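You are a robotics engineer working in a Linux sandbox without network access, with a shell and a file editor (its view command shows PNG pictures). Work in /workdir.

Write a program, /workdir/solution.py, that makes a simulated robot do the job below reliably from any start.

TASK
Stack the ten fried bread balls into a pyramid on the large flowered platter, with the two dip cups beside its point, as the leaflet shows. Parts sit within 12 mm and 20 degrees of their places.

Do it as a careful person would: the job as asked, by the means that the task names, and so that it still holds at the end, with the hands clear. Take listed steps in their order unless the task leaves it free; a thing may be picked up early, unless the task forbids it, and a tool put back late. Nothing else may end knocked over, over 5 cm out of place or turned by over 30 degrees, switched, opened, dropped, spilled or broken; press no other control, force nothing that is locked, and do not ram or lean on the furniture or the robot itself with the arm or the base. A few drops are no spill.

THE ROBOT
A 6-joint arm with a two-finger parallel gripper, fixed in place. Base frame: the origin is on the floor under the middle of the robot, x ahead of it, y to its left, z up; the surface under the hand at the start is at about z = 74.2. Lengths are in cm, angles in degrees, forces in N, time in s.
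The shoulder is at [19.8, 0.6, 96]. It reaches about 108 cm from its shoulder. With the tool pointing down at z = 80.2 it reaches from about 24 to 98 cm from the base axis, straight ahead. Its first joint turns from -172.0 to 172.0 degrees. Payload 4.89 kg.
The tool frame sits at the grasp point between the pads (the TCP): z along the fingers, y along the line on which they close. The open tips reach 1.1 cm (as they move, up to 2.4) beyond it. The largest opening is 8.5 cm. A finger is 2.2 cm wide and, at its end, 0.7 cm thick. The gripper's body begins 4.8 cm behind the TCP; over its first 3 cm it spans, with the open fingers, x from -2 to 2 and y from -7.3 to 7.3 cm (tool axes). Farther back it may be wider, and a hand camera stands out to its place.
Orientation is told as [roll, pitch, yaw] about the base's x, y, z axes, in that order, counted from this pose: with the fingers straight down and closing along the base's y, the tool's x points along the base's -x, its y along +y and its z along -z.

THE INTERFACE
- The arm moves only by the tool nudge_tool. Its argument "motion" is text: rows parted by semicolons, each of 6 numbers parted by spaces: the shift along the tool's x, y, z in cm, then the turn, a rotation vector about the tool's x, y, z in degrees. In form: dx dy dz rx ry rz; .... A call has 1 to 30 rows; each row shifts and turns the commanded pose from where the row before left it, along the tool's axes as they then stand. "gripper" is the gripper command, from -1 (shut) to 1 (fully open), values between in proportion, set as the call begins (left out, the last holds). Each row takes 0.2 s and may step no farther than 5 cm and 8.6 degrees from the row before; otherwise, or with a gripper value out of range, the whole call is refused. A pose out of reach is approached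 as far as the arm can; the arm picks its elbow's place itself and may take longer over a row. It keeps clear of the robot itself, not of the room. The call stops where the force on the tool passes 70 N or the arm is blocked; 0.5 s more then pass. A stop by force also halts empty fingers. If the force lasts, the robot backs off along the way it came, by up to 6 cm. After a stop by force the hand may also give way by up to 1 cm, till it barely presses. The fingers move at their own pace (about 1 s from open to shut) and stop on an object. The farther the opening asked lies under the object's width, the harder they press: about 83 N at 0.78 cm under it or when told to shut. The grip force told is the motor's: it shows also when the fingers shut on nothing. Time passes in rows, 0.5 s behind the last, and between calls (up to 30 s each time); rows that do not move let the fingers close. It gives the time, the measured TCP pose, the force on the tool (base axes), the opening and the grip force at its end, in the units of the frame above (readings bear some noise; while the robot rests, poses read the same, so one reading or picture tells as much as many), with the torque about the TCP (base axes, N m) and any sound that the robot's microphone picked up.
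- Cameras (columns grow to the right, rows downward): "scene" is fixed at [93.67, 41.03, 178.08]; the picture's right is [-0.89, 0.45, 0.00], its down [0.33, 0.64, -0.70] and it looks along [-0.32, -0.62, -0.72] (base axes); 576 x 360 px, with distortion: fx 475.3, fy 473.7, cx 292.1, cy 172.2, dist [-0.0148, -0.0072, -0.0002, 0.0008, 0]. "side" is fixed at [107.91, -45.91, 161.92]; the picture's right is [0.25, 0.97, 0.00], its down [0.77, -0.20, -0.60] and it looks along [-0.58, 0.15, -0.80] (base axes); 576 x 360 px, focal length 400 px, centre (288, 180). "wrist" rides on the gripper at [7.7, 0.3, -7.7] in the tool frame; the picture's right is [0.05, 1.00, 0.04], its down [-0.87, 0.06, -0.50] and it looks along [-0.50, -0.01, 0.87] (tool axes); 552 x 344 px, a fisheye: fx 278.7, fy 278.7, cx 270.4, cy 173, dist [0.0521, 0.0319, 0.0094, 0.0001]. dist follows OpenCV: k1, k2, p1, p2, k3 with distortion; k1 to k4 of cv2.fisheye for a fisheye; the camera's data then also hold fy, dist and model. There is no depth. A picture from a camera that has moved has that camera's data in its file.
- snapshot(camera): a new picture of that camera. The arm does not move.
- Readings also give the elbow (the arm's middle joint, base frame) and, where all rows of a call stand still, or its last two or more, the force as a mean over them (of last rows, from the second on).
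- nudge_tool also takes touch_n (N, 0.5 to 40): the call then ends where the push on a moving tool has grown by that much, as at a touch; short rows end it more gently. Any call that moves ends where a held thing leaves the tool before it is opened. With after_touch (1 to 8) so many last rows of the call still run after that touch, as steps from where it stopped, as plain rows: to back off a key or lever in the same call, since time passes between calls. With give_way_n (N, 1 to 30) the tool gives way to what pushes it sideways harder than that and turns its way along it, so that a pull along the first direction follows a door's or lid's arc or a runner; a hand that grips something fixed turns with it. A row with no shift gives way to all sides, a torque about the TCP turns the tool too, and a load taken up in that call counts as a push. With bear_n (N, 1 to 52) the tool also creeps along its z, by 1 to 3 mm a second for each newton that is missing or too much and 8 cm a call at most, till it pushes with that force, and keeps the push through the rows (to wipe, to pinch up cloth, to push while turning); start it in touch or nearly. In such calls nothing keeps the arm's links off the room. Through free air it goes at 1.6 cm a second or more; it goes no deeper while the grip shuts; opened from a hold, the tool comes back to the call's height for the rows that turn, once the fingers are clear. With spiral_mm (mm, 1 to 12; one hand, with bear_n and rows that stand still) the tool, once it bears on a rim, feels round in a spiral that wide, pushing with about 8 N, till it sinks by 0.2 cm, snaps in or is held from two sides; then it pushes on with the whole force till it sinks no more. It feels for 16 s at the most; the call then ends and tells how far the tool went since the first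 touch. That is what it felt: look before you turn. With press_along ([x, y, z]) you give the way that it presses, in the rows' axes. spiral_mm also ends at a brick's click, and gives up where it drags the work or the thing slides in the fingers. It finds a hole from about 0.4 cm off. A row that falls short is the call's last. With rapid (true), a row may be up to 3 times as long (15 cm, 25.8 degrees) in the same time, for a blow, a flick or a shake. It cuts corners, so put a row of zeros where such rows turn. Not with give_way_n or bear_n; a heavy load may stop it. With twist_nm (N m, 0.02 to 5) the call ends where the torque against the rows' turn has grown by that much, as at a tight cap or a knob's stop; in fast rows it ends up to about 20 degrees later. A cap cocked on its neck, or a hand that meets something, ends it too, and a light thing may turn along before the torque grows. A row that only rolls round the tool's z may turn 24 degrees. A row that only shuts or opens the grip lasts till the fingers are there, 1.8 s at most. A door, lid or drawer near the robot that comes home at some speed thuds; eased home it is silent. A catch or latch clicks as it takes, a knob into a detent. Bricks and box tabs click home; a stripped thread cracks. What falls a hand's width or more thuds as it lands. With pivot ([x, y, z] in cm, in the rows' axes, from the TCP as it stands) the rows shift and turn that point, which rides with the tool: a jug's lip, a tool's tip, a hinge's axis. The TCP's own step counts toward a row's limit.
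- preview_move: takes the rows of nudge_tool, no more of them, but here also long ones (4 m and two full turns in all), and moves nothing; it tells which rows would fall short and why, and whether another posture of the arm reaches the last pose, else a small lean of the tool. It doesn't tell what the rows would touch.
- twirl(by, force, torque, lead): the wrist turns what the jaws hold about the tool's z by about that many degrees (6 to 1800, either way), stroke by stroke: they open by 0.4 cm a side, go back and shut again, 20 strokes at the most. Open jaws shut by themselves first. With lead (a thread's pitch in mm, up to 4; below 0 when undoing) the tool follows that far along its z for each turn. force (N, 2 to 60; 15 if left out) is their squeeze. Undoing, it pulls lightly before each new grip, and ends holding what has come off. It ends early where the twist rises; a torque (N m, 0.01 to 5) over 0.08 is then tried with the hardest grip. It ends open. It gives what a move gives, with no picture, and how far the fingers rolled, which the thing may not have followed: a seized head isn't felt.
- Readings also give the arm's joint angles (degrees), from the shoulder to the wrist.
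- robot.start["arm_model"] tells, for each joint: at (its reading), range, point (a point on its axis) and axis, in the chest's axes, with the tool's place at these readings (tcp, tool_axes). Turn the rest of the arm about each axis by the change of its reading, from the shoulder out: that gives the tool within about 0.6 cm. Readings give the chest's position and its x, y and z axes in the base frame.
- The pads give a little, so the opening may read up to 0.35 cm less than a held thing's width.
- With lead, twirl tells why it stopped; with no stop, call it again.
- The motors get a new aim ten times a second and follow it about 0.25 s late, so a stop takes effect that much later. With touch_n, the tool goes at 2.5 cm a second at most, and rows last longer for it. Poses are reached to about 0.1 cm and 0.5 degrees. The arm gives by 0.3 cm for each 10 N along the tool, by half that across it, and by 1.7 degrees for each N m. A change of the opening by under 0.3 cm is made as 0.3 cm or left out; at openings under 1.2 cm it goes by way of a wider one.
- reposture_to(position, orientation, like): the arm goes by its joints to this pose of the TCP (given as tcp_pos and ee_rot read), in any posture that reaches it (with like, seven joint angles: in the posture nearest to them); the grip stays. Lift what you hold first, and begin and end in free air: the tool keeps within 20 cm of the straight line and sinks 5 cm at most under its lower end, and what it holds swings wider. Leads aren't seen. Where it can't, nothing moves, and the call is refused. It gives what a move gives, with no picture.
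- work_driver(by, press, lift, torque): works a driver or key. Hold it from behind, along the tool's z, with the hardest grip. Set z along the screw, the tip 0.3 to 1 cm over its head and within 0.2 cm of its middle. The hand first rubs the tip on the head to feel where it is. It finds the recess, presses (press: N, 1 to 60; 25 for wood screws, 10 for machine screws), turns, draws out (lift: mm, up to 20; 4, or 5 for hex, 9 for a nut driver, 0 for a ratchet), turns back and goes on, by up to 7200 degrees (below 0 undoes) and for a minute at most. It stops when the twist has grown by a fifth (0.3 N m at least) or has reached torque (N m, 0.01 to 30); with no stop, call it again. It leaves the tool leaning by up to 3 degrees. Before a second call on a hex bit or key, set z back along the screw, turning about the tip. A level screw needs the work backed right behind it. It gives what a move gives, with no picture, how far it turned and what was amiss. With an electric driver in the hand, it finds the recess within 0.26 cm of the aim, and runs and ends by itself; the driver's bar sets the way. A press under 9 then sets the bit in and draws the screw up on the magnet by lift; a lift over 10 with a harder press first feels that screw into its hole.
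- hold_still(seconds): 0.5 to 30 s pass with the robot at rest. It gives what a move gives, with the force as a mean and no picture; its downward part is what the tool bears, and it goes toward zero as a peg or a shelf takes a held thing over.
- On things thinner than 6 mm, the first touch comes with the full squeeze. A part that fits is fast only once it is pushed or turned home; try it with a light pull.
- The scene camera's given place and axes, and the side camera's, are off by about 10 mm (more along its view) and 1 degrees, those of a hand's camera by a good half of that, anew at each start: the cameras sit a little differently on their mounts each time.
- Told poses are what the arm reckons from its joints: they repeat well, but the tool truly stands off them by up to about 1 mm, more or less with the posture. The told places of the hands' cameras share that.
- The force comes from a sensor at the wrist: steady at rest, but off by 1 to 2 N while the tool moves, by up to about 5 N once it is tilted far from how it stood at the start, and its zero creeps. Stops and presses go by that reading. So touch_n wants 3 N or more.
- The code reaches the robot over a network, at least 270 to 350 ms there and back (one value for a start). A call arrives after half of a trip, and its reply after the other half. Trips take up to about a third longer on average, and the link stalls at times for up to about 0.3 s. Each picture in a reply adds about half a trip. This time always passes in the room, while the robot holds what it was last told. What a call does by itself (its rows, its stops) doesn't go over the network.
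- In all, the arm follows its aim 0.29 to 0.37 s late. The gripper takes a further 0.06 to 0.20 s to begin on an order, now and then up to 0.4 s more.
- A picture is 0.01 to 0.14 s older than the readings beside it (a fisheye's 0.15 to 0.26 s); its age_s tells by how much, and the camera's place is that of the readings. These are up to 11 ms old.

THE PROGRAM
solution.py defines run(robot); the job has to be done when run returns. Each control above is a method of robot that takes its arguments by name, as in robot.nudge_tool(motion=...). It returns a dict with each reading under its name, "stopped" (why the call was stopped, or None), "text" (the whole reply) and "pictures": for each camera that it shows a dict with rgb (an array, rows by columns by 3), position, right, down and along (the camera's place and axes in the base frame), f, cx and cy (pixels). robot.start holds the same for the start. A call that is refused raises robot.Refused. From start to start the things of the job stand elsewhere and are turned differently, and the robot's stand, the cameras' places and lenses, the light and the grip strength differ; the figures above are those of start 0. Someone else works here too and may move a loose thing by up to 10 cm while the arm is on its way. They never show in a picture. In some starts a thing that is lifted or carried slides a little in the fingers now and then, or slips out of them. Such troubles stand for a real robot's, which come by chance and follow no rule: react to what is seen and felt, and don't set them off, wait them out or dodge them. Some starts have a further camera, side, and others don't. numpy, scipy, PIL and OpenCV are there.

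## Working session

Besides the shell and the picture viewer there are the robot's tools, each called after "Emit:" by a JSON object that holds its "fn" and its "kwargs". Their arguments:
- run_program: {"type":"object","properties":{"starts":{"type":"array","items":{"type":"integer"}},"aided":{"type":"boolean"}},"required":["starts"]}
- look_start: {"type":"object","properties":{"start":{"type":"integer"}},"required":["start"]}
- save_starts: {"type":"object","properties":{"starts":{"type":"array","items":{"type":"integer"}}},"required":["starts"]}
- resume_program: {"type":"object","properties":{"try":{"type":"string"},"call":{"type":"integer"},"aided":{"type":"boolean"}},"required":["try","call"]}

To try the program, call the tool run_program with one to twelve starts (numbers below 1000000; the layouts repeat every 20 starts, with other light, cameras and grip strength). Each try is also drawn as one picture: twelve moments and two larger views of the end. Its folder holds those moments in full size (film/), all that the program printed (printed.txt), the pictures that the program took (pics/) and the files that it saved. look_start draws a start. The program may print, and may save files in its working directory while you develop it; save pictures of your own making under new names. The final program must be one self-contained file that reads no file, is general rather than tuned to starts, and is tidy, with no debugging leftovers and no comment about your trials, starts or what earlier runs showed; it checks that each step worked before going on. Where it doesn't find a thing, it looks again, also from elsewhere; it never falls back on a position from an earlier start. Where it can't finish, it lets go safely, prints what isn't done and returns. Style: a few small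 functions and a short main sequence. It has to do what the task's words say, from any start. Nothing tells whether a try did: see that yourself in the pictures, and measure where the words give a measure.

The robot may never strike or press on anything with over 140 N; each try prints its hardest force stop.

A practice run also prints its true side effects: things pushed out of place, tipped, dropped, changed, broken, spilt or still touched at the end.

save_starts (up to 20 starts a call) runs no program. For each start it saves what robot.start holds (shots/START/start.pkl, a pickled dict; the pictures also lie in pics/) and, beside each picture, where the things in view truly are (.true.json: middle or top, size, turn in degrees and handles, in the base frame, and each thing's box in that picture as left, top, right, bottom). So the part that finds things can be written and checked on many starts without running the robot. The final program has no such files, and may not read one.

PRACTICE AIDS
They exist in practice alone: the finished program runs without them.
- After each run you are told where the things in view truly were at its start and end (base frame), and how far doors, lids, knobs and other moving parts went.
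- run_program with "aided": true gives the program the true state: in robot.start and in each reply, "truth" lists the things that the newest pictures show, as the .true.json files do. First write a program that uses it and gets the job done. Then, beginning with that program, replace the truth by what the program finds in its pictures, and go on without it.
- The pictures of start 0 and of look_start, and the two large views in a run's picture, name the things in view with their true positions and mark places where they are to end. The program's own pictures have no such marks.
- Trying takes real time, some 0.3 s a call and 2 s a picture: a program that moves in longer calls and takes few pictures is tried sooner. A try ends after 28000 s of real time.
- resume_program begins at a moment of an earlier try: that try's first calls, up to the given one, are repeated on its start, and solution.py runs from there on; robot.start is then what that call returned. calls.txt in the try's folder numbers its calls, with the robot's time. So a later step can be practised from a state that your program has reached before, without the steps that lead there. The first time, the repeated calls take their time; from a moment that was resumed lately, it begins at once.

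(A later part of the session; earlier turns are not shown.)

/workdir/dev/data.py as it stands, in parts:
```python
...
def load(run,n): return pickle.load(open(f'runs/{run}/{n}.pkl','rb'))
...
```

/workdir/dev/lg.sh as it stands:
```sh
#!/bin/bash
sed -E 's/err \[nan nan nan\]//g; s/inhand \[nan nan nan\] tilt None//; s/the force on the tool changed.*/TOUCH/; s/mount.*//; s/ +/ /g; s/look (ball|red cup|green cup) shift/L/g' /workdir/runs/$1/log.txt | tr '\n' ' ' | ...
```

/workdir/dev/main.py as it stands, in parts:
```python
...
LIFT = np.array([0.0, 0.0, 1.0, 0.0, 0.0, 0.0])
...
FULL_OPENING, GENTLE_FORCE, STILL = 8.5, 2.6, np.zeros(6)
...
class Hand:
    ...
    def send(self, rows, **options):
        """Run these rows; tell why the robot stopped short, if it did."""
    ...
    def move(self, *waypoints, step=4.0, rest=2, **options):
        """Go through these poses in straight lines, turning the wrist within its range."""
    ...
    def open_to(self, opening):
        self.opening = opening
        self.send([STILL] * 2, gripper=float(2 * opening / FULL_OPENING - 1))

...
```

```bash
cd /workdir; sed -n 268,425p dev/main.py
```

```text
            distance = (z - view.origin[2]) / min(ray[2], -0.01)
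            guess = view.origin + distance * ray
            if (ray[2] > -0.5 or not 0.55 < inset[row, column] * distance / view.lens[0, 0] / radius < 1.3
                    or any(apart(guess, other) < 0.3 * radius for other in tried)
                    or any(apart(guess, other.centre) < radius for other in found)):
                continue
            tried.append(guess)
            patch = trace(view, kind, guess, radius)
            if (patch and patch.share >= 0.4 and 0.8 < patch.radius / radius < 1.22
                    and all(apart(patch.centre, other.centre) > radius for other in found)):
                found.append(patch)
    return found


def has_colour(kind, hue, ball_hue):
    """Colours are judged against that of the balls, as the camera's cast is not known."""
    (red, yellow), (ball_red, ball_yellow) = hue, ball_hue
    if kind == "ball":
        return (np.abs(red - ball_red) < 0.18) & (yellow > 0.5 * ball_yellow)
    if kind == "red cup":
        return red > ball_red + 0.2
    return (red < ball_red - 0.3) & (yellow - red / 2 > 0.3)


def relief(left, right, centre, ball_hue):
    """Points on ball-coloured surfaces above the level of `centre`, from a level stereo pair."""
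    along, cell = unit((right.origin - left.origin) * [1, 1, 0]), 0.07
    ground = grid(np.arange(-17, 17, cell), np.arange(-21, 17, cell))
    ground = centre + ground @ np.array([np.cross(UP, along), along, UP])
    pair = [np.clip(128 + 250 * contrast(view.sample("grey", ground, 0), 0.7, 6), 0, 255).astype(np.uint8)
            for view in (left, right)]
    matcher = cv2.StereoSGBM_create(-4, 64, 5, P1=200, P2=1600, disp12MaxDiff=1, uniquenessRatio=10,
                                    preFilterCap=63, mode=cv2.STEREO_SGBM_MODE_HH)
    shift = np.maximum(matcher.compute(*pair) / 16 * cell, 0)
    hue = [cv2.blur(left.sample(name, ground, 0), (5, 5)) for name in ("red", "yellow")]
    crust = cv2.erode(has_colour("ball", hue, ball_hue).astype(np.uint8), np.ones((5, 5)))
    rise = shift / (shift + norm(right.origin - left.origin))
    return (ground + rise[..., None] * (left.origin - ground))[(shift > 0) & (crust > 0)]


def spheres(points, radius):
    """The centres of the spheres of this radius that show well in a relief."""
    points = points[np.unique(np.round(points / 0.2), axis=0, return_index=True)[1]]
    random, centres = np.random.default_rng(0), []
    while len(points) > 50:
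        patches = points[cKDTree(points).query(random.choice(points, 200), 40)[1]]
        middles = patches.mean(1)
        normals = np.linalg.svd(patches - middles[:, None], full_matrices=False)[2][:, 2]
        guesses = middles - radius * normals * np.sign(normals[:, 2:])
        votes = (np.abs(norm(points - guesses[:, None], axis=2) - radius) < 0.2).sum(1)
        if votes.max() < 60:
            break
        centre = guesses[votes.argmax()]
        for _ in range(2):
            skin = points[np.abs(norm(points - centre, axis=1) - radius) < 0.3]
            centre = least_squares(lambda c: norm(skin - c, axis=1) - radius, centre,
                                   loss="cauchy", f_scale=0.07).x
        above = norm(points - centre, axis=1) - radius
        if (np.abs(above) < 0.15).sum() > 35 * radius ** 2:
            centres.append(centre)
        points = points[above > 0.3]
    return centres


def has_slid(before, after, centre):
    """Whether the crust of the ball held at `centre` has shifted between two wrist pictures."""
    at = tuple(after.pixels(centre))
    old, new = [cv2.getRectSubPix(contrast(view.tints["grey"], 1, 5), (side, side), at)
                for view, side in ((before, 51), (after, 91))]
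    _, score, _, corner = cv2.minMaxLoc(cv2.matchTemplate(new, old, cv2.TM_CCOEFF_NORMED))
    return score < 0.3 or norm(np.subtract(corner, 20)) > 4


# ---------------------------------------------------------------- the hand

FULL_OPENING, GENTLE_FORCE, STILL = 8.5, 2.6, np.zeros(6)
SIGHT = np.array([-0.26, 0.0, 0.966])  # a line of sight past the fingers, in the tool frame
HAND_OUTLINE = np.array([[x * sx, y * sy, z] for sx in (1, -1) for sy in (1, -1) for x, y, z in (
    (1.1, 3.0, 1.9), (1.1, 3.7, 1.9), (0, 3.7, 1.9), (0, 4.6, -0.5), (0, 6, -2.5), (2, 7.3, -4.8))])
Load = namedtuple("Load", "kind origin offset grasp")


class Hand:
    def __init__(self, robot):
        self.robot, self.reading, self.load = robot, robot.start, None
        self.opening, self.squeeze = FULL_OPENING, 0.2
        camera = robot.start["pictures"]["wrist"]["position"]
        self.camera = attitude(self.pose).inv().apply(camera - self.pose[:3])

    @property
    def pose(self):
        return np.r_[self.reading["tcp_pos"], self.reading["ee_rot"]].astype(float)

    def send(self, rows, **options):
        """Run these rows; tell why the robot stopped short, if it did."""
        for first in range(0, len(rows), 30):
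            motion = "; ".join(" ".join(f"{v:.4f}" for v in row) for row in rows[first:first + 30])
            self.reading = self.robot.nudge_tool(motion=motion, **options)
            if self.reading["stopped"]:
                break
        return self.reading["stopped"]

    def move(self, *waypoints, step=4.0, rest=2, **options):
        """Go through these poses in straight lines, turning the wrist within its range."""
        corners = [np.r_[p[:5], nearest_turn(p[5], bearing(p) - 13)] for p in (self.pose, *waypoints)]
        path = corners[:1]
        for a, b in zip(corners, corners[1:]):
            count = int(max(norm((b - a)[:3]) / step, norm((b - a)[3:]) / 6.5)) + 1
            path += list(np.linspace(a, b, count + 1)[1:])
        rows = [np.r_[attitude(a).inv().apply((b - a)[:3]),
                      (attitude(a).inv() * attitude(b)).as_rotvec(degrees=True)]
                for a, b in zip(path, path[1:])]
        if self.send(rows + [STILL] * rest, **options):
            raise Setback(self.reading["stopped"])

    def travel(self, goal, clear_z):
        """Go up, across and down again, so that the way across is no lower than `clear_z`."""
        self.move(*[pose + LIFT * max(clear_z - pose[2], 0) for pose in (self.pose, goal)], goal)

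    def sink(self, depth):
        """Go down by this much and give the upward force on the hand at rest."""
        self.send([np.r_[attitude(self.pose).inv().apply(-depth * UP), 0, 0, 0]] + [STILL] * 4)
        return self.reading.get("mean force", self.reading["wrist_force"])[2]

    def open_to(self, opening):
        self.opening = opening
        self.send([STILL] * 2, gripper=float(2 * opening / FULL_OPENING - 1))

    def grip_force(self):
        forces = []
        for _ in range(3):
            self.send([STILL])
            forces.append(self.reading["grip_force"])
        return np.mean(forces)

    def close_to(self, opening):
        """Close in the shortest strokes, as a long one overshoots, and give the grip force."""
        for to_go in (0.63, 0.32, 0.0):
            self.open_to(opening + to_go)
        return self.grip_force()

    def grip_gently(self, width):
        """Take a soft thing, learning the squeeze that holds it far short of denting it."""
        squeeze = self.squeeze
        for _ in range(5):
            force = self.close_to(width - squeeze)
            squeeze += 0.04 * (GENTLE_FORCE - force)
            if force > GENTLE_FORCE / 2:
                self.squeeze = squeeze
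                return True
        return False

    def grip_firmly(self, width):
        return any(self.close_to(width - squeeze) > 10 for squeeze in (0.5, 0.7))

    def holds(self):
        if self.load and self.grip_force() < 0.6:
            self.open_to(self.opening - 0.31)
```

```bash
cd /workdir; bash dev/lg.sh 010_start46 '1,40p' | cut -c1-700
```

```text
SURVEY call 29 {'ball': 10, 'red cup': 1, 'green cup': 1} level 77.04  
I 33 t 67 filled 0 strays [] seen []  L [-0.02 -0.09] L [-0.11 0.09]   grip [(4.48, 0.7), (4.48, 1.3), (4.44, 1.3), (4.48, 0.7), (4.4, 1.5), (4.4, 1.5)] max 1.7 sq 0.36 pose [ 34.09 -47.4 78.36 -0.1 0.1 -22.3 ] r 55.1  slid False   down 0.12:2.6 0.12:1.2 0.10:3.2 0.07:3.0 xy [ 0.04 -0.05] gf 2.2 
I 83 t 155 filled 1 strays [] seen [0.06]  L [ 0.01 -0.04] L [-0.09 0.04]   grip [(4.4, 1.4), (4.37, 1.9)] max 1.9 sq 0.39 pose [ 40.28 -44.11 78.39 0.1 -0.2 -28.2 ] r 55.9  slid False   down 0.28:-0.1 0.17:-0.2 0.19:2.4 0.19:2.7 xy [-0.06 -0.05] gf 2.4 
I 118 t 222 filled 2 strays [] seen [0.15]  L [-0.02 -0.03] L [-0.08 0.07]   grip [(4.33, 1.9), (4.33, 1.9)] max 2.1 sq 0.42 pose [ 33.74 -58.09 78.4 -0.5 -0.3 -28.5 ] r 64.4  slid False   down 0.32:-0.5 0.21:-0.6 0.17:1.5 0.17:1.9 xy [ 0.1 -0. ] gf 1.9 
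I 153 t 291 filled 3 strays [] seen [0.15]  L [ 0.01 -0.09] L [-0.11 0.06]   grip [(4.29, 2.5), (4.29, 1.9)] max 2.5 sq 0.44 pose [ 47.72 -50.49 78.44 0.1 0. -28.3 ] r 65.5  slid False   down 0.41:0.4 0.29:0.5 0.23:2.1 0.23:2.2 xy [-0.02 -0.03] gf 2.4 
I 187 t 357 filled 4 strays [] seen [0.2]  L [-0.06 -0.06] L [-0.09 0.04]   grip [(4.33, 1.5), (4.33, 1.7)] max 2.2 sq 0.48 pose [ 42.89 -56.67 78.31 -0.1 0. -28.1 ] r 67.6  slid False   down 0.21:-0.1 0.15:0.8 0.05:3.1 0.03:2.7 xy [-0.07 -0.03] gf 1.6 
I 224 t 428 filled 5 strays [] seen [0.19]  L [0.15 0.02] L [-0.1 0.05]   grip [(4.29, 2.1), (4.29, 2.0)] max 2.8 sq 0.49 pose [82.42 -8.69 78.42 -0.1 0.2 -4.1 ] r 76.9  slid False   down 0.34:0.5 0.23:0.3 0.21:2.9 0.21:3.2 xy [-0.03 0. ] gf 2.0 
I 259 t 493 filled 6 strays [] seen [0.08]  L [0.14 0.07] L [-0.04 0.05]   grip [(4.25, 2.3), (4.25, 2.4)] max 2.7 sq 0.49 pose [ 87.13 -3.68 78.41 -0.2 -0.1 -28. ] r 81.2  slid True  Looking again: the ball has slid in the fingers  down 0.61:0.1 0.52:0.1 0.51:2.9 0.52:3.1 xy [-0.06 -0.02] gf 2.3 SURVEY call 310 {'ball': 4, 'red cup': 1, 'green cup': 1} level 77.04  
I 314 t 604 filled 6 strays [] seen [0.16]  L [ 0.04 -0.06] L [-0.11 0.08]   grip [(4.25, 2.9), (4.25, 2.6)] max 2.9 sq 0.49 pose [ 47.78 -50.62 78.37 -0.3 0. -28.2 ] r 65.6  slid False   down 0.41:0.3 0.26:-0.1 0.26:-0.2 0.15:0.1 xy [ 0.03 -0.04] gf 2.2 
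I 348 t 667 filled 7 strays [] seen [0.07]  L [0.07 0.02] L [-0.04 0.02]   grip [(4.25, 2.2), (4.25, 2.4)] max 3.4 sq 0.48 pose [ 91.03 -14.2 78.42 0. 0. -16.4 ] r 86.2  slid False   down 0.31:0.0 0.23:0.1 0.14:1.0 0.14:1.0 xy [-0.04 0.03] gf 3.0 
I 383 t 732 filled 8 strays [] seen [0.14]  L [0.1 0.08] L [-0.01 0.02]   grip [(4.29, 0.1), (4.29, 0.7), (4.22, 0.4), (4.22, 0.3), (4.11, 1.6), (4.11, 1.1), (4.07, 1.4), (4.07, 1.3), (4.0, 1.6), (4.0, 2.0)] max 2.0 sq 0.78 pose [ 93.13 -2.57 78.37 -0.3 -0.3 -28.5 ] r 87.2  slid False   down 0.32:0.3 0.32:0.4 0.20:0.7 0.09:0.7 xy [0. 0.02] gf 1.4 
I 441 t 830 filled 9 strays [] seen [0.14]  L [0.15 0.05] L [-0.01 0.05]   grip [(4.0, 4.7), (4.0, 5.1)] max 5.1 sq 0.69 pose [ 96.75 -10.96 78.4 2.2 -5.3 -28.4 ] r 91.4  down 0.15:0.6 0.10:1.0 0.10:3.2 0.10:3.4 xy [0. 0.03] gf 4.4 
I 475 t 896 filled 9 strays [] seen [0.07]  L [ 0.06 -0.03] L [-0. 0.04]   grip [(4.11, 3.5), (4.11, 3.5)] max 4.0 sq 0.65 pose [ 91.05 -14.19 78.47 0. -0.1 -28.4 ] r 86.2  slid False   down 0.43:0.7 0.32:0.8 0.20:0.4 0.08:1.2 xy [ 0.08 -0.01] gf 3.4 
I 509 t 958 filled 10 strays [] seen [0.13]  L [0.05 0.01] L [0.02 0.03]   grip [(4.62, 18.0), (4.62, 17.5)] max 18.0 sq 0.65 pose [ 70.2 -4.06 77.82 0.2 0.4 -27.8 ] r 64.3  down 0.19:0.1 0.07:1.1 0.06:3.8 0.06:4.0 xy [ 0.05 -0.07] gf 17.6 
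I 545 t 1029 filled 11 strays [] seen [0.03]  L [0.07 0.02] L [-0.01 0. ]   grip [(4.66, 20.4), (4.66, 19.9)] max 20.4 sq 0.65 pose [ 48.4 -23.29 77.8 0.3 0.1 -28.2 ] r 48.4  down 0.08:0.0 0.07:0.2 0.06:3.2 0.06:3.3 xy [-0.02 -0.01] gf 19.8 
I 582 t 1097 filled 12 strays [] seen [0.08] The pyramid and both cups are in place. END calls 583 cpu 20 
```

```bash
cd /workdir; sed -n 421,445p dev/main.py; printf 'def run(robot):\n    robot.hold_still(seconds=0.5)\n' > solution.py; python3 - <<'P'
import json,glob
for s in (6,26,4,9):
    f=glob.glob(f'/workdir/shots/{s}/pics/*scene*.true.json')[0]
    T=json.load(open(f)); T=T['things'] if isinstance(T,dict) else T
    print(s,[t['size'] for t in T if 'bread ball' in t['name']][:10])
print([t for t in T if 'bread ball' in t['name']][0])
P
```

```text
        return any(self.close_to(width - squeeze) > 10 for squeeze in (0.5, 0.7))

    def holds(self):
        if self.load and self.grip_force() < 0.6:
            self.open_to(self.opening - 0.31)
            if self.grip_force() < 0.7:
                self.load = None
        return self.load is not None

    def let_go(self, opening):
        self.load = None
        self.open_to(max(opening, self.opening))
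        self.move(self.pose + 5 * LIFT, step=1.5, rest=1)
        self.open_to(FULL_OPENING)


# ---------------------------------------------------------------- what is where

class Scene:
    """What has been seen. A ball is located by its middle, a cup by the middle of its rim."""

    def __init__(self, hand):
        self.hand, self.mount, self.calibrated = hand, np.zeros(6), False
        self.level = ROUGH_COUNTER_Z + 2.6  # of the middle of a ball on a plate, until it is measured
        self.size = 4.4  # of a ball or cup, likewise
6 [[4.7, 4.7, 4.6], [4.7, 4.7, 4.6], [4.7, 4.7, 4.6], [4.7, 4.7, 4.6], [4.7, 4.7, 4.6], [4.7, 4.7, 4.6], [4.7, 4.7, 4.6], [4.7, 4.7, 4.6], [4.7, 4.7, 4.6], [4.7, 4.7, 4.6]]
26 [[4.7, 4.7, 4.6], [4.7, 4.7, 4.6], [4.7, 4.7, 4.6], [4.7, 4.7, 4.6], [4.7, 4.7, 4.6], [4.7, 4.7, 4.6], [4.7, 4.7, 4.6], [4.7, 4.7, 4.6], [4.7, 4.7, 4.6], [4.7, 4.7, 4.6]]
4 [[4.6, 4.6, 4.5], [4.6, 4.6, 4.5], [4.6, 4.6, 4.5], [4.6, 4.6, 4.5], [4.6, 4.6, 4.5], [4.6, 4.6, 4.5], [4.6, 4.6, 4.5], [4.6, 4.6, 4.5], [4.6, 4.6, 4.5], [4.6, 4.6, 4.5]]
9 [[4.3, 4.3, 4.2], [4.3, 4.3, 4.2], [4.3, 4.3, 4.2], [4.3, 4.3, 4.2], [4.3, 4.3, 4.2], [4.3, 4.3, 4.2], [4.3, 4.3, 4.2], [4.3, 4.3, 4.2], [4.3, 4.3, 4.2], [4.3, 4.3, 4.2]]
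{'name': 'fried bread ball', 'centre': [32.8, -66.7, 77.2], 'size': [4.3, 4.3, 4.2], 'yaw': 2.0, 'tilt': 0, 'foot_top_z': [75.1, 79.3], 'box': [249, 116, 261, 128]}
```

Emit:
{"fn": "resume_program", "kwargs": {"try": "010_start46", "call": 383}}

```text
start 46: the program ran to its end; ended at 734 s after 1 calls; force stops 0; side effects: none; picture: runs/015_start46/film.png
truly, at the start (base frame, cm): fried bread ball middle [33.8, -58.0, 77.0], turned 98.0 degrees; fried bread ball middle [91.0, -14.2, 77.0], turned -56.0 degrees; fried bread ball middle [43.0, -56.7, 77.0], turned 47.0 degrees; fried bread ball middle [97.0, -11.0, 77.0], turned 26.0 degrees; fried bread ball middle [47.7, -50.5, 77.0], turned -111.0 degrees; fried bread ball middle [93.2, -2.5, 77.0], turned 159.0 degrees; fried bread ball middle [40.3, -44.2, 77.0], turned 81.0 degrees; fried bread ball middle [87.2, -3.6, 77.0], turned 43.0 degrees; fried bread ball middle [34.1, -47.3, 77.0], turned 33.0 degrees; fried bread ball middle [82.4, -8.6, 77.0], turned 150.0 degrees; tomato sauce cup middle [70.1, -4.0, 75.9], turned -11.0 degrees; mint chutney cup middle [48.4, -23.2, 75.9], turned 172.0 degrees; large flowered platter middle [67.4, -32.7, 75.3], turned -140.0 degrees
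truly, at the end (base frame, cm): fried bread ball middle [66.1, -35.0, 77.1], turned 135.0 degrees; fried bread ball middle [71.7, -34.1, 81.0], turned -28.0 degrees; fried bread ball middle [74.5, -33.7, 77.1], turned 85.0 degrees; fried bread ball middle [97.0, -11.0, 77.0], turned 26.0 degrees; fried bread ball middle [66.9, -39.8, 77.1], turned 167.0 degrees; fried bread ball middle [93.2, -2.5, 77.0], turned 159.0 degrees; fried bread ball middle [69.8, -31.9, 77.1], turned -1.0 degrees; fried bread ball middle [68.0, -37.2, 81.0], turned -99.0 degrees; fried bread ball middle [70.8, -36.7, 77.1], turned 6.0 degrees; fried bread ball middle [65.3, -30.2, 77.1], turned 102.0 degrees; tomato sauce cup middle [70.1, -4.0, 75.9], turned -11.0 degrees; mint chutney cup middle [48.4, -23.2, 75.9], turned 172.0 degrees; large flowered platter middle [67.4, -32.7, 75.3], turned -140.0 degrees; platter leaflet middle [85.3, -56.4, 88.5], turned -142.0 degrees; steel draining plate middle [40.0, -52.5, 75.0], turned 23.0 degrees; steel draining plate middle [89.8, -8.3, 75.0], turned 41.0 degrees
```

Emit:
{"fn": "resume_program", "kwargs": {"try": "010_start46", "call": 441}}

```text
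start 46: the program ran to its end; ended at 831 s after 1 calls; force stops 0; side effects: fried ball broken; picture: runs/016_start46/film.png
truly, at the start (base frame, cm): fried bread ball middle [33.8, -58.0, 77.0], turned 98.0 degrees; fried bread ball middle [91.0, -14.2, 77.0], turned -56.0 degrees; fried bread ball middle [43.0, -56.7, 77.0], turned 47.0 degrees; fried bread ball middle [97.0, -11.0, 77.0], turned 26.0 degrees; fried bread ball middle [47.7, -50.5, 77.0], turned -111.0 degrees; fried bread ball middle [93.2, -2.5, 77.0], turned 159.0 degrees; fried bread ball middle [40.3, -44.2, 77.0], turned 81.0 degrees; fried bread ball middle [87.2, -3.6, 77.0], turned 43.0 degrees; fried bread ball middle [34.1, -47.3, 77.0], turned 33.0 degrees; fried bread ball middle [82.4, -8.6, 77.0], turned 150.0 degrees; tomato sauce cup middle [70.1, -4.0, 75.9], turned -11.0 degrees; mint chutney cup middle [48.4, -23.2, 75.9], turned 172.0 degrees; large flowered platter middle [67.4, -32.7, 75.3], turned -140.0 degrees
truly, at the end (base frame, cm): fried bread ball middle [66.1, -35.0, 77.1], turned 135.0 degrees; fried bread ball middle [71.7, -34.0, 81.0], turned -28.0 degrees; fried bread ball middle [74.5, -33.7, 77.1], turned 85.0 degrees; fried bread ball middle [97.0, -11.0, 77.0], turned 26.0 degrees; fried bread ball middle [66.9, -39.8, 77.1], turned 167.0 degrees; fried bread ball middle [67.1, -32.4, 80.9], turned 135.0 degrees; fried bread ball middle [69.9, -31.9, 77.1], turned -1.0 degrees; fried bread ball middle [68.0, -37.2, 81.0], turned -99.0 degrees; fried bread ball middle [70.8, -36.7, 77.1], turned 6.0 degrees; fried bread ball middle [65.3, -30.2, 77.1], turned 102.0 degrees; tomato sauce cup middle [70.1, -4.0, 75.9],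 turned -11.0 degrees; mint chutney cup middle [48.4, -23.2, 75.9], turned 172.0 degrees; large flowered platter middle [67.4, -32.7, 75.3], turned -140.0 degrees; platter leaflet middle [85.3, -56.4, 88.5], turned -142.0 degrees; steel draining plate middle [40.0, -52.5, 75.0], turned 23.0 degrees; steel draining plate middle [89.8, -8.3, 75.0], turned 41.0 degrees
```

```bash
cd /workdir; awk '$1>=388 && $1<=460' runs/010_start46/calls.txt | cut -c1-150 | head -50
```

```text
388 742.6 s nudge_tool
389 746.2 s nudge_tool
390 747.8 s nudge_tool
391 749.3 s nudge_tool
392 750.7 s nudge_tool
393 752.9 s nudge_tool
394 754.0 s nudge_tool
395 755.2 s nudge_tool
396 756.4 s nudge_tool
397 757.9 s nudge_tool
398 759.3 s nudge_tool
399 761.3 s nudge_tool
400 762.5 s nudge_tool
401 763.7 s nudge_tool
402 764.8 s nudge_tool
403 766.4 s nudge_tool
404 767.8 s nudge_tool
405 769.2 s nudge_tool
406 770.4 s nudge_tool
407 771.5 s nudge_tool
408 772.7 s nudge_tool
409 774.3 s nudge_tool
410 775.6 s nudge_tool
411 777.2 s nudge_tool
412 778.4 s nudge_tool
413 779.5 s nudge_tool
414 780.7 s nudge_tool
415 782.3 s nudge_tool
416 783.7 s nudge_tool
417 785.2 s nudge_tool
418 786.4 s nudge_tool
419 787.6 s nudge_tool
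420 788.8 s nudge_tool
421 789.1 s snapshot
422 795.4 s nudge_tool
423 795.7 s snapshot
424 799.4 s nudge_tool
425 800.9 s nudge_tool
426 802.9 s nudge_tool
427 804.9 s nudge_tool
428 806.8 s nudge_tool
429 808.8 s nudge_tool
430 810.7 s nudge_tool
431 812.8 s nudge_tool
432 814.7 s nudge_tool
433 816.7 s nudge_tool
434 818.6 s nudge_tool
435 820.3 s nudge_tool
436 822.3 s nudge_tool
437 824.3 s nudge_tool
```

Emit:
{"fn": "resume_program", "kwargs": {"try": "010_start46", "call": 395}}

```text
start 46: the program ran to its end; ended at 757 s after 1 calls; force stops 0; side effects: fried ball broken; fried ball is still touched; picture: runs/017_start46/film.png
truly, at the start (base frame, cm): fried bread ball middle [33.8, -58.0, 77.0], turned 98.0 degrees; fried bread ball middle [91.0, -14.2, 77.0], turned -56.0 degrees; fried bread ball middle [43.0, -56.7, 77.0], turned 47.0 degrees; fried bread ball middle [97.0, -11.0, 77.0], turned 26.0 degrees; fried bread ball middle [47.7, -50.5, 77.0], turned -111.0 degrees; fried bread ball middle [93.2, -2.5, 77.0], turned 159.0 degrees; fried bread ball middle [40.3, -44.2, 77.0], turned 81.0 degrees; fried bread ball middle [87.2, -3.6, 77.0], turned 43.0 degrees; fried bread ball middle [34.1, -47.3, 77.0], turned 33.0 degrees; fried bread ball middle [82.4, -8.6, 77.0], turned 150.0 degrees; tomato sauce cup middle [70.1, -4.0, 75.9], turned -11.0 degrees; mint chutney cup middle [48.4, -23.2, 75.9], turned 172.0 degrees; large flowered platter middle [67.4, -32.7, 75.3], turned -140.0 degrees
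truly, at the end (base frame, cm): fried bread ball middle [66.1, -35.0, 77.1], turned 135.0 degrees; fried bread ball middle [71.7, -34.1, 81.0], turned -28.0 degrees; fried bread ball middle [74.5, -33.7, 77.1], turned 85.0 degrees; fried bread ball middle [97.0, -11.0, 77.0], turned 26.0 degrees; fried bread ball middle [93.2, -2.6, 77.0], turned 159.0 degrees; fried bread ball middle [69.8, -31.9, 77.1], turned -1.0 degrees; fried bread ball middle [68.0, -37.2, 81.0], turned -99.0 degrees; fried bread ball middle [65.3, -30.2, 77.1], turned 102.0 degrees; tomato sauce cup middle [70.1, -4.0, 75.9], turned -11.0 degrees; mint chutney cup middle [48.4, -23.2, 75.9], turned 172.0 degrees; steel draining plate middle [89.8, -8.3, 75.0], turned 41.0 degrees; rice dumpling middle [113.7, 19.8, 76.5], turned 156.0 degrees; lifting knob middle [100.1, 27.4, 76.0], turned 1.0 degrees; rice dumpling middle [119.4, 16.9, 76.5], turned -80.0 degrees; rice dumpling middle [125.0, 14.0, 76.5], turned 44.0 degrees; rice dumpling middle [116.6, 25.4, 76.5], turned 125.0 degrees
```

```bash
cd /workdir; awk '$1>=383 && $1<=388' runs/010_start46/calls.txt; cat > dev/x2.py <<'P'

def run(robot):
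    print(robot.start['text'][:600])
    h=Hand.__new__(Hand); h.robot=robot; h.reading=robot.start
    for w in (4.24+.63,):
        h.open_to(w); q=h.reading; print(w,q['grip_width'],q['grip_force'],q['wrist_force'],q['stopped'])
P
cat dev/main.py dev/x2.py > solution.py
```

```text
383 732.3 s snapshot
384 737.2 s nudge_tool
385 737.6 s snapshot
386 740.3 s nudge_tool
387 740.6 s snapshot
388 742.6 s nudge_tool
```

Emit:
{"fn": "resume_program", "kwargs": {"try": "010_start46", "call": 390}}

```text
start 46: the program ran to its end; ended at 750 s after 1 calls; force stops 0; side effects: the hand isn't clear of fried ball; picture: runs/018_start46/film.png
truly, at the start (base frame, cm): fried bread ball middle [33.8, -58.0, 77.0], turned 98.0 degrees; fried bread ball middle [91.0, -14.2, 77.0], turned -56.0 degrees; fried bread ball middle [43.0, -56.7, 77.0], turned 47.0 degrees; fried bread ball middle [97.0, -11.0, 77.0], turned 26.0 degrees; fried bread ball middle [47.7, -50.5, 77.0], turned -111.0 degrees; fried bread ball middle [93.2, -2.5, 77.0], turned 159.0 degrees; fried bread ball middle [40.3, -44.2, 77.0], turned 81.0 degrees; fried bread ball middle [87.2, -3.6, 77.0], turned 43.0 degrees; fried bread ball middle [34.1, -47.3, 77.0], turned 33.0 degrees; fried bread ball middle [82.4, -8.6, 77.0], turned 150.0 degrees; tomato sauce cup middle [70.1, -4.0, 75.9], turned -11.0 degrees; mint chutney cup middle [48.4, -23.2, 75.9], turned 172.0 degrees; large flowered platter middle [67.4, -32.7, 75.3], turned -140.0 degrees
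truly, at the end (base frame, cm): fried bread ball middle [66.1, -35.0, 77.1], turned 135.0 degrees; fried bread ball middle [71.7, -34.1, 81.0], turned -28.0 degrees; fried bread ball middle [74.5, -33.7, 77.1], turned 85.0 degrees; fried bread ball middle [97.0, -11.0, 77.0], turned 26.0 degrees; fried bread ball middle [93.2, -2.6, 77.0], turned 159.0 degrees; fried bread ball middle [69.8, -31.9, 77.1], turned -1.0 degrees; fried bread ball middle [68.0, -37.2, 81.0], turned -99.0 degrees; fried bread ball middle [65.3, -30.2, 77.1], turned 102.0 degrees; tomato sauce cup middle [70.1, -4.0, 75.9], turned -11.0 degrees; mint chutney cup middle [48.4, -23.2, 75.9], turned 172.0 degrees; steel draining plate middle [89.8, -8.3, 75.0], turned 41.0 degrees; rice dumpling middle [113.7, 19.8, 76.5], turned 156.0 degrees; lifting knob middle [100.1, 27.4, 76.0], turned 1.0 degrees; rice dumpling middle [119.4, 16.9, 76.5], turned -80.0 degrees; rice dumpling middle [125.0, 14.0, 76.5], turned 44.0 degrees; rice dumpling middle [116.6, 25.4, 76.5], turned 125.0 degrees
clock: 747.8
tcp_pos: [93.11, -2.56, 78.38]
ee_rot: [-0.3, -0.2, -28.0]
wrist_force: [-0.4, 1.1, 0.9]
mean force: [-0.49, 1.04, 0.84]
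moment: [-0.16, -0.05, 0.01]
grip_width: 6.29
grip_force: 0.1
joint angles: [-10.4, 65.2, 0.0, 41.5, 106.8, 90.3, 17.5]
elbow: [44.11, -6.3, 113.91]
joints allow a turn about the tool's z of: [150.0, -190.0]
chest position: [0.01, -0.01, 95.98]
chest axes: [[1.0, 0.0, 0.0], [0.0, 1.0, 0.0], [0.0, 0.0, 1.0]]
4.87 4.88 0.0 [0.1, 1.1, 0.8] None
```

```bash
cd /workdir; cat > dev/x2.py <<'P'

def run(robot):
    h=Hand.__new__(Hand); h.robot=robot; h.reading=robot.start
    for w in (4.24+.63,4.24+.32,4.24):
        h.open_to(w); q=h.reading; print(w,q['grip_width'],q['grip_force'],q['wrist_force'],q['stopped'])
    for k in range(3):
        h.send([STILL]); q=h.reading; print(w,q['grip_width'],q['grip_force'],q['wrist_force'],q['stopped'])
P
cat dev/main.py dev/x2.py > solution.py
```

```text
(no output)
```

Emit:
{"fn": "resume_program", "kwargs": {"try": "010_start46", "call": 390}}

```text
start 46: the program ran to its end; ended at 757 s after 6 calls; force stops 0; side effects: fried ball broken; fried ball is still touched; picture: runs/019_start46/film.png
truly, at the start (base frame, cm): fried bread ball middle [33.8, -58.0, 77.0], turned 98.0 degrees; fried bread ball middle [91.0, -14.2, 77.0], turned -56.0 degrees; fried bread ball middle [43.0, -56.7, 77.0], turned 47.0 degrees; fried bread ball middle [97.0, -11.0, 77.0], turned 26.0 degrees; fried bread ball middle [47.7, -50.5, 77.0], turned -111.0 degrees; fried bread ball middle [93.2, -2.5, 77.0], turned 159.0 degrees; fried bread ball middle [40.3, -44.2, 77.0], turned 81.0 degrees; fried bread ball middle [87.2, -3.6, 77.0], turned 43.0 degrees; fried bread ball middle [34.1, -47.3, 77.0], turned 33.0 degrees; fried bread ball middle [82.4, -8.6, 77.0], turned 150.0 degrees; tomato sauce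 cup middle [70.1, -4.0, 75.9], turned -11.0 degrees; mint chutney cup middle [48.4, -23.2, 75.9], turned 172.0 degrees; large flowered platter middle [67.4, -32.7, 75.3], turned -140.0 degrees
truly, at the end (base frame, cm): fried bread ball middle [74.5, -33.7, 77.1], turned 85.0 degrees; fried bread ball middle [97.0, -11.0, 77.0], turned 26.0 degrees; fried bread ball middle [93.2, -2.6, 77.0], turned 159.0 degrees; fried bread ball middle [69.8, -31.9, 77.1], turned -1.0 degrees; fried bread ball middle [68.0, -37.2, 81.0], turned -99.0 degrees; fried bread ball middle [65.3, -30.2, 77.1], turned 102.0 degrees; tomato sauce cup middle [70.1, -4.0, 75.9], turned -11.0 degrees; mint chutney cup middle [48.4, -23.2, 75.9], turned 172.0 degrees; steel draining plate middle [89.8, -8.3, 75.0], turned 41.0 degrees; rice dumpling middle [113.7, 19.8, 76.5], turned 156.0 degrees; lifting knob middle [100.1, 27.4, 76.0], turned 1.0 degrees; rice dumpling middle [119.4, 16.9, 76.5], turned -80.0 degrees; rice dumpling middle [125.0, 14.0, 76.5], turned 44.0 degrees; rice dumpling middle [116.6, 25.4, 76.5], turned 125.0 degrees; rice dumpling middle [122.2, 22.5, 76.5], turned -111.0 degrees; large flowered platter middle [67.4, -32.7, 75.3], turned -140.0 degrees
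4.87 4.88 0.0 [0.1, 1.1, 0.8] None
4.5600000000000005 4.4 1.1 [0.1, 0.9, 1.7] None
4.24 4.29 0.1 [0.3, 0.9, 0.7] stopped in row 2: the held thing left the tool; the commanded pose is now the measured one
4.24 4.29 0.7 [0.1, 0.7, 0.8] None
4.24 4.29 0.2 [0.5, 1.2, 0.4] None
4.24 4.29 0.6 [0.1, 0.9, 0.9] None
```

```bash
cd /workdir; cat > dev/x2.py <<'P'

def run(robot):
    h=Hand.__new__(Hand); h.robot=robot; h.reading=robot.start
    def show(w): q=h.reading; print('%.2f'%w,q['clock'],q['grip_width'],q['grip_force'],q['wrist_force'],q['stopped'])
    for w in (4.24+.63,4.24+.32):
        h.open_to(w); show(w)
    for k in range(4):
        h.send([STILL]); show(w)
P
cat dev/main.py dev/x2.py > solution.py
```

```text
(no output)
```

Emit:
{"fn": "resume_program", "kwargs": {"try": "010_start46", "call": 390}}

```text
start 46: the program ran to its end; ended at 756 s after 6 calls; force stops 0; side effects: fried ball is still touched; picture: runs/020_start46/film.png
truly, at the start (base frame, cm): fried bread ball middle [33.8, -58.0, 77.0], turned 98.0 degrees; fried bread ball middle [91.0, -14.2, 77.0], turned -56.0 degrees; fried bread ball middle [43.0, -56.7, 77.0], turned 47.0 degrees; fried bread ball middle [97.0, -11.0, 77.0], turned 26.0 degrees; fried bread ball middle [47.7, -50.5, 77.0], turned -111.0 degrees; fried bread ball middle [93.2, -2.5, 77.0], turned 159.0 degrees; fried bread ball middle [40.3, -44.2, 77.0], turned 81.0 degrees; fried bread ball middle [87.2, -3.6, 77.0], turned 43.0 degrees; fried bread ball middle [34.1, -47.3, 77.0], turned 33.0 degrees; fried bread ball middle [82.4, -8.6, 77.0], turned 150.0 degrees; tomato sauce cup middle [70.1, -4.0, 75.9], turned -11.0 degrees; mint chutney cup middle [48.4, -23.2, 75.9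], turned 172.0 degrees; large flowered platter middle [67.4, -32.7, 75.3], turned -140.0 degrees
truly, at the end (base frame, cm): fried bread ball middle [74.5, -33.7, 77.1], turned 85.0 degrees; fried bread ball middle [97.0, -11.0, 77.0], turned 26.0 degrees; fried bread ball middle [93.2, -2.6, 77.0], turned 159.0 degrees; fried bread ball middle [69.8, -31.9, 77.1], turned -1.0 degrees; fried bread ball middle [68.0, -37.2, 81.0], turned -99.0 degrees; fried bread ball middle [65.3, -30.2, 77.1], turned 102.0 degrees; tomato sauce cup middle [70.1, -4.0, 75.9], turned -11.0 degrees; mint chutney cup middle [48.4, -23.2, 75.9], turned 172.0 degrees; steel draining plate middle [89.8, -8.3, 75.0], turned 41.0 degrees; rice dumpling middle [113.7, 19.8, 76.5], turned 156.0 degrees; lifting knob middle [100.1, 27.4, 76.0], turned 1.0 degrees; rice dumpling middle [119.4, 16.9, 76.5], turned -80.0 degrees; rice dumpling middle [125.0, 14.0, 76.5], turned 44.0 degrees; rice dumpling middle [116.6, 25.4, 76.5], turned 125.0 degrees; rice dumpling middle [122.2, 22.5, 76.5], turned -111.0 degrees; large flowered platter middle [67.4, -32.7, 75.3], turned -140.0 degrees
4.87 749.5 4.88 0.0 [0.1, 1.1, 0.8] None
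4.56 750.9 4.4 1.1 [0.1, 0.9, 1.7] None
4.56 752.1 4.4 1.8 [-0.4, 1.1, 1.9] None
4.56 753.3 4.4 1.7 [-0.3, 1.0, 1.9] None
4.56 754.5 4.4 1.1 [-0.2, 0.8, 2.0] None
4.56 755.6 4.4 1.6 [-0.1, 1.3, 1.6] None
```

```bash
cd /workdir; cat > dev/x2.py <<'P'

def run(robot):
    h=Hand.__new__(Hand); h.robot=robot; h.reading=robot.start
    h.move(h.pose+10*LIFT)
    for step in (.31,.31,.35,.4,.5,.2,.16,.1):
        out=[]
        for w in [6.3]+list(5.2-step*np.arange(11 if step<.36 else 7)):
            h.open_to(w); out.append(h.reading['grip_width']-w)
        print(step,' '.join('%.2f'%v for v in out))
    for w in (4.24,4.3,4.36,4.42,4.5,4.56,4.62,4.24,4.3,4.36,4.42,4.5,4.56,4.62):
        h.open_to(6.3); h.open_to(w); print('%.2f'%(h.reading['grip_width']-w),end=' ')
P
cat dev/main.py dev/x2.py > solution.py
```

```text
(no output)
```

Emit:
{"fn": "resume_program", "kwargs": {"try": "010_start46", "call": 390}}

```text
start 46: the program ran to its end; ended at 931 s after 117 calls; force stops 0; side effects: none; picture: runs/021_start46/film.png
truly, at the start (base frame, cm): fried bread ball middle [33.8, -58.0, 77.0], turned 98.0 degrees; fried bread ball middle [91.0, -14.2, 77.0], turned -56.0 degrees; fried bread ball middle [43.0, -56.7, 77.0], turned 47.0 degrees; fried bread ball middle [97.0, -11.0, 77.0], turned 26.0 degrees; fried bread ball middle [47.7, -50.5, 77.0], turned -111.0 degrees; fried bread ball middle [93.2, -2.5, 77.0], turned 159.0 degrees; fried bread ball middle [40.3, -44.2, 77.0], turned 81.0 degrees; fried bread ball middle [87.2, -3.6, 77.0], turned 43.0 degrees; fried bread ball middle [34.1, -47.3, 77.0], turned 33.0 degrees; fried bread ball middle [82.4, -8.6, 77.0], turned 150.0 degrees; tomato sauce cup middle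 [70.1, -4.0, 75.9], turned -11.0 degrees; mint chutney cup middle [48.4, -23.2, 75.9], turned 172.0 degrees; large flowered platter middle [67.4, -32.7, 75.3], turned -140.0 degrees
truly, at the end (base frame, cm): fried bread ball middle [71.7, -34.1, 81.0], turned -28.0 degrees; fried bread ball middle [74.5, -33.7, 77.1], turned 85.0 degrees; fried bread ball middle [97.0, -11.0, 77.0], turned 26.0 degrees; fried bread ball middle [93.2, -2.5, 77.0], turned 159.0 degrees; fried bread ball middle [69.8, -31.9, 77.1], turned -1.0 degrees; fried bread ball middle [70.8, -36.7, 77.1], turned 6.0 degrees; fried bread ball middle [65.3, -30.2, 77.1], turned 102.0 degrees; tomato sauce cup middle [70.1, -4.0, 75.9], turned -11.0 degrees; mint chutney cup middle [48.4, -23.2, 75.9], turned 172.0 degrees; steel draining plate middle [89.8, -8.3, 75.0], turned 41.0 degrees; rice dumpling middle [113.7, 19.8, 76.5], turned 156.0 degrees; lifting knob middle [100.1, 27.4, 76.0], turned 1.0 degrees; rice dumpling middle [119.4, 16.9, 76.5], turned -80.0 degrees; rice dumpling middle [125.0, 14.0, 76.5], turned 44.0 degrees; rice dumpling middle [116.6, 25.4, 76.5], turned 125.0 degrees; rice dumpling middle [122.2, 22.5, 76.5], turned -111.0 degrees
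0.31 -0.01 0.02 -0.01 0.01 0.02 0.04 0.01 0.06 -0.03 -0.06 0.00 -0.03
0.31 0.03 0.02 0.03 0.01 0.06 0.04 0.09 -0.01 -0.03 0.02 0.00 0.01
0.35 -0.01 0.02 0.03 -0.02 0.07 0.01 0.03 -0.03 0.06 0.01 0.02 -0.04
0.4 0.03 0.05 0.05 0.04 0.03 0.03 0.06 0.05
0.5 0.03 0.05 0.04 0.05 0.04 0.06 0.04 0.06
0.2 0.03 0.05 -0.08 0.12 0.02 -0.07 0.13 0.03 -0.06 0.14 0.04 -0.09
0.16 0.03 0.05 0.21 0.04 -0.10 0.06 -0.07 0.09 -0.05 0.11 -0.02 0.14
0.1 0.03 0.05 0.15 -0.08 0.02 0.12 -0.08 0.02 0.12 -0.07 0.03 0.13
0.01 0.03 -0.03 0.02 0.01 -0.05 0.00 0.01 0.03 -0.03 0.02 0.01 -0.05 0.00
```

```bash
cd /workdir; cat > dev/x2.py <<'P'

def run(robot):
    h=Hand.__new__(Hand); h.robot=robot; h.reading=robot.start
    def go(*ws):
        s=''
        for w in ws:
            h.open_to(w); q=h.reading; s+=' %.2f>%.2f(%.1f)%s'%(w,q['grip_width'],q['grip_force'],'!' if q['stopped'] else '')
        print(s)
    for w in (4.7,4.65,4.6,4.56,4.56,4.56,4.52,4.48,4.44,4.4,4.35,4.3):
        go(6.3,w+.31,w)
    for k in range(6): go(6.3,4.87,4.56,4.24)
P
cat dev/main.py dev/x2.py > solution.py
```

```text
(no output)
```

Emit:
{"fn": "resume_program", "kwargs": {"try": "010_start46", "call": 390}}

```text
start 46: the program ran to its end; ended at 847 s after 60 calls; force stops 0; side effects: fried ball is still touched; picture: runs/022_start46/film.png
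truly, at the start (base frame, cm): fried bread ball middle [33.8, -58.0, 77.0], turned 98.0 degrees; fried bread ball middle [91.0, -14.2, 77.0], turned -56.0 degrees; fried bread ball middle [43.0, -56.7, 77.0], turned 47.0 degrees; fried bread ball middle [97.0, -11.0, 77.0], turned 26.0 degrees; fried bread ball middle [47.7, -50.5, 77.0], turned -111.0 degrees; fried bread ball middle [93.2, -2.5, 77.0], turned 159.0 degrees; fried bread ball middle [40.3, -44.2, 77.0], turned 81.0 degrees; fried bread ball middle [87.2, -3.6, 77.0], turned 43.0 degrees; fried bread ball middle [34.1, -47.3, 77.0], turned 33.0 degrees; fried bread ball middle [82.4, -8.6, 77.0], turned 150.0 degrees; tomato sauce cup middle [70.1, -4.0, 75.9], turned -11.0 degrees; mint chutney cup middle [48.4, -23.2, 75.9], turned 172.0 degrees; large flowered platter middle [67.4, -32.7, 75.3], turned -140.0 degrees
truly, at the end (base frame, cm): fried bread ball middle [74.5, -33.7, 77.1], turned 85.0 degrees; fried bread ball middle [97.0, -11.0, 77.0], turned 26.0 degrees; fried bread ball middle [93.3, -2.6, 77.0], turned 152.0 degrees; fried bread ball middle [69.8, -31.9, 77.1], turned -1.0 degrees; fried bread ball middle [68.0, -37.2, 81.0], turned -99.0 degrees; fried bread ball middle [65.3, -30.2, 77.1], turned 102.0 degrees; tomato sauce cup middle [70.1, -4.0, 75.9], turned -11.0 degrees; mint chutney cup middle [48.4, -23.2, 75.9], turned 172.0 degrees; steel draining plate middle [89.8, -8.3, 75.0], turned 41.0 degrees; rice dumpling middle [113.7, 19.8, 76.5], turned 156.0 degrees; lifting knob middle [100.1, 27.4, 76.0], turned 1.0 degrees; rice dumpling middle [119.4, 16.9, 76.5], turned -80.0 degrees; rice dumpling middle [125.0, 14.0, 76.5], turned 44.0 degrees; rice dumpling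 middle [116.6, 25.4, 76.5], turned 125.0 degrees; rice dumpling middle [122.2, 22.5, 76.5], turned -111.0 degrees; large flowered platter middle [67.4, -32.7, 75.3], turned -140.0 degrees
 6.30>6.29(0.0) 5.01>5.00(0.2) 4.70>4.74(0.4)
 6.30>6.33(0.1) 4.96>5.00(0.1) 4.65>4.48(1.1)
 6.30>6.29(0.0) 4.91>4.88(0.1) 4.60>4.59(0.2)
 6.30>6.33(0.0) 4.87>4.92(0.2) 4.56>4.77(1.1)!
 6.30>6.36(0.1) 4.87>4.85(0.1) 4.56>4.55(0.6)
 6.30>6.29(0.0) 4.87>4.88(0.1) 4.56>4.59(0.7)
 6.30>6.29(0.1) 4.83>4.88(0.1) 4.52>4.51(0.8)
 6.30>6.33(0.0) 4.79>4.81(0.2) 4.48>4.48(1.0)
 6.30>6.29(0.1) 4.75>4.81(0.0) 4.44>4.33(1.7)
 6.30>6.29(0.0) 4.71>4.74(0.5) 4.40>4.37(1.8)
 6.30>6.36(0.0) 4.66>4.66(1.4) 4.35>4.33(1.5)
 6.30>6.33(0.0) 4.61>4.62(0.8) 4.30>4.29(2.0)
 6.30>6.29(0.1) 4.87>4.88(0.0) 4.56>4.59(0.6) 4.24>4.25(2.0)
 6.30>6.33(0.1) 4.87>4.85(0.1) 4.56>4.55(0.9) 4.24>4.25(2.5)
 6.30>6.33(0.1) 4.87>4.92(0.1) 4.56>4.40(0.7) 4.24>4.44(9.6)!
 6.30>6.36(0.0) 4.87>4.85(0.0) 4.56>4.59(1.3) 4.24>4.25(1.7)
 6.30>6.33(0.1) 4.87>4.92(0.1) 4.56>4.55(0.7) 4.24>4.29(2.3)
 6.30>6.29(0.1) 4.87>4.88(0.1) 4.56>4.59(1.0) 4.24>4.25(1.9)
```

```bash
cd /workdir
cat > dev/x2.py <<'P'

def run(robot):
    h=Hand.__new__(Hand); h.robot=robot; h.reading=robot.start
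    def go(w,rows):
        h.send(rows,gripper=float(w/4.25-1)); q=h.reading
        return '%d%s%s'%(round(100*(q['grip_width']-w)),'!' if q['stopped'] else '','(%.0f)'%q['grip_force'] if q['grip_force']>3 else '')
    tiny=np.r_[0,0,0,0,0,.01]
    for name,rows in (('1still',[STILL]),('tiny',[tiny]),('tiny4',[tiny,-tiny]*2),('2still',[STILL]*2)):
      for a,b in ((4.87,4.56),(4.76,4.45)):
        out=[]
        for k in range(12):
            go(5.3,[STILL]); go(a,[STILL]); out.append(go(b,rows))
        print(name,b,' '.join(out))
P
cat dev/main.py dev/x2.py > solution.py
```

```text
(no output)
```

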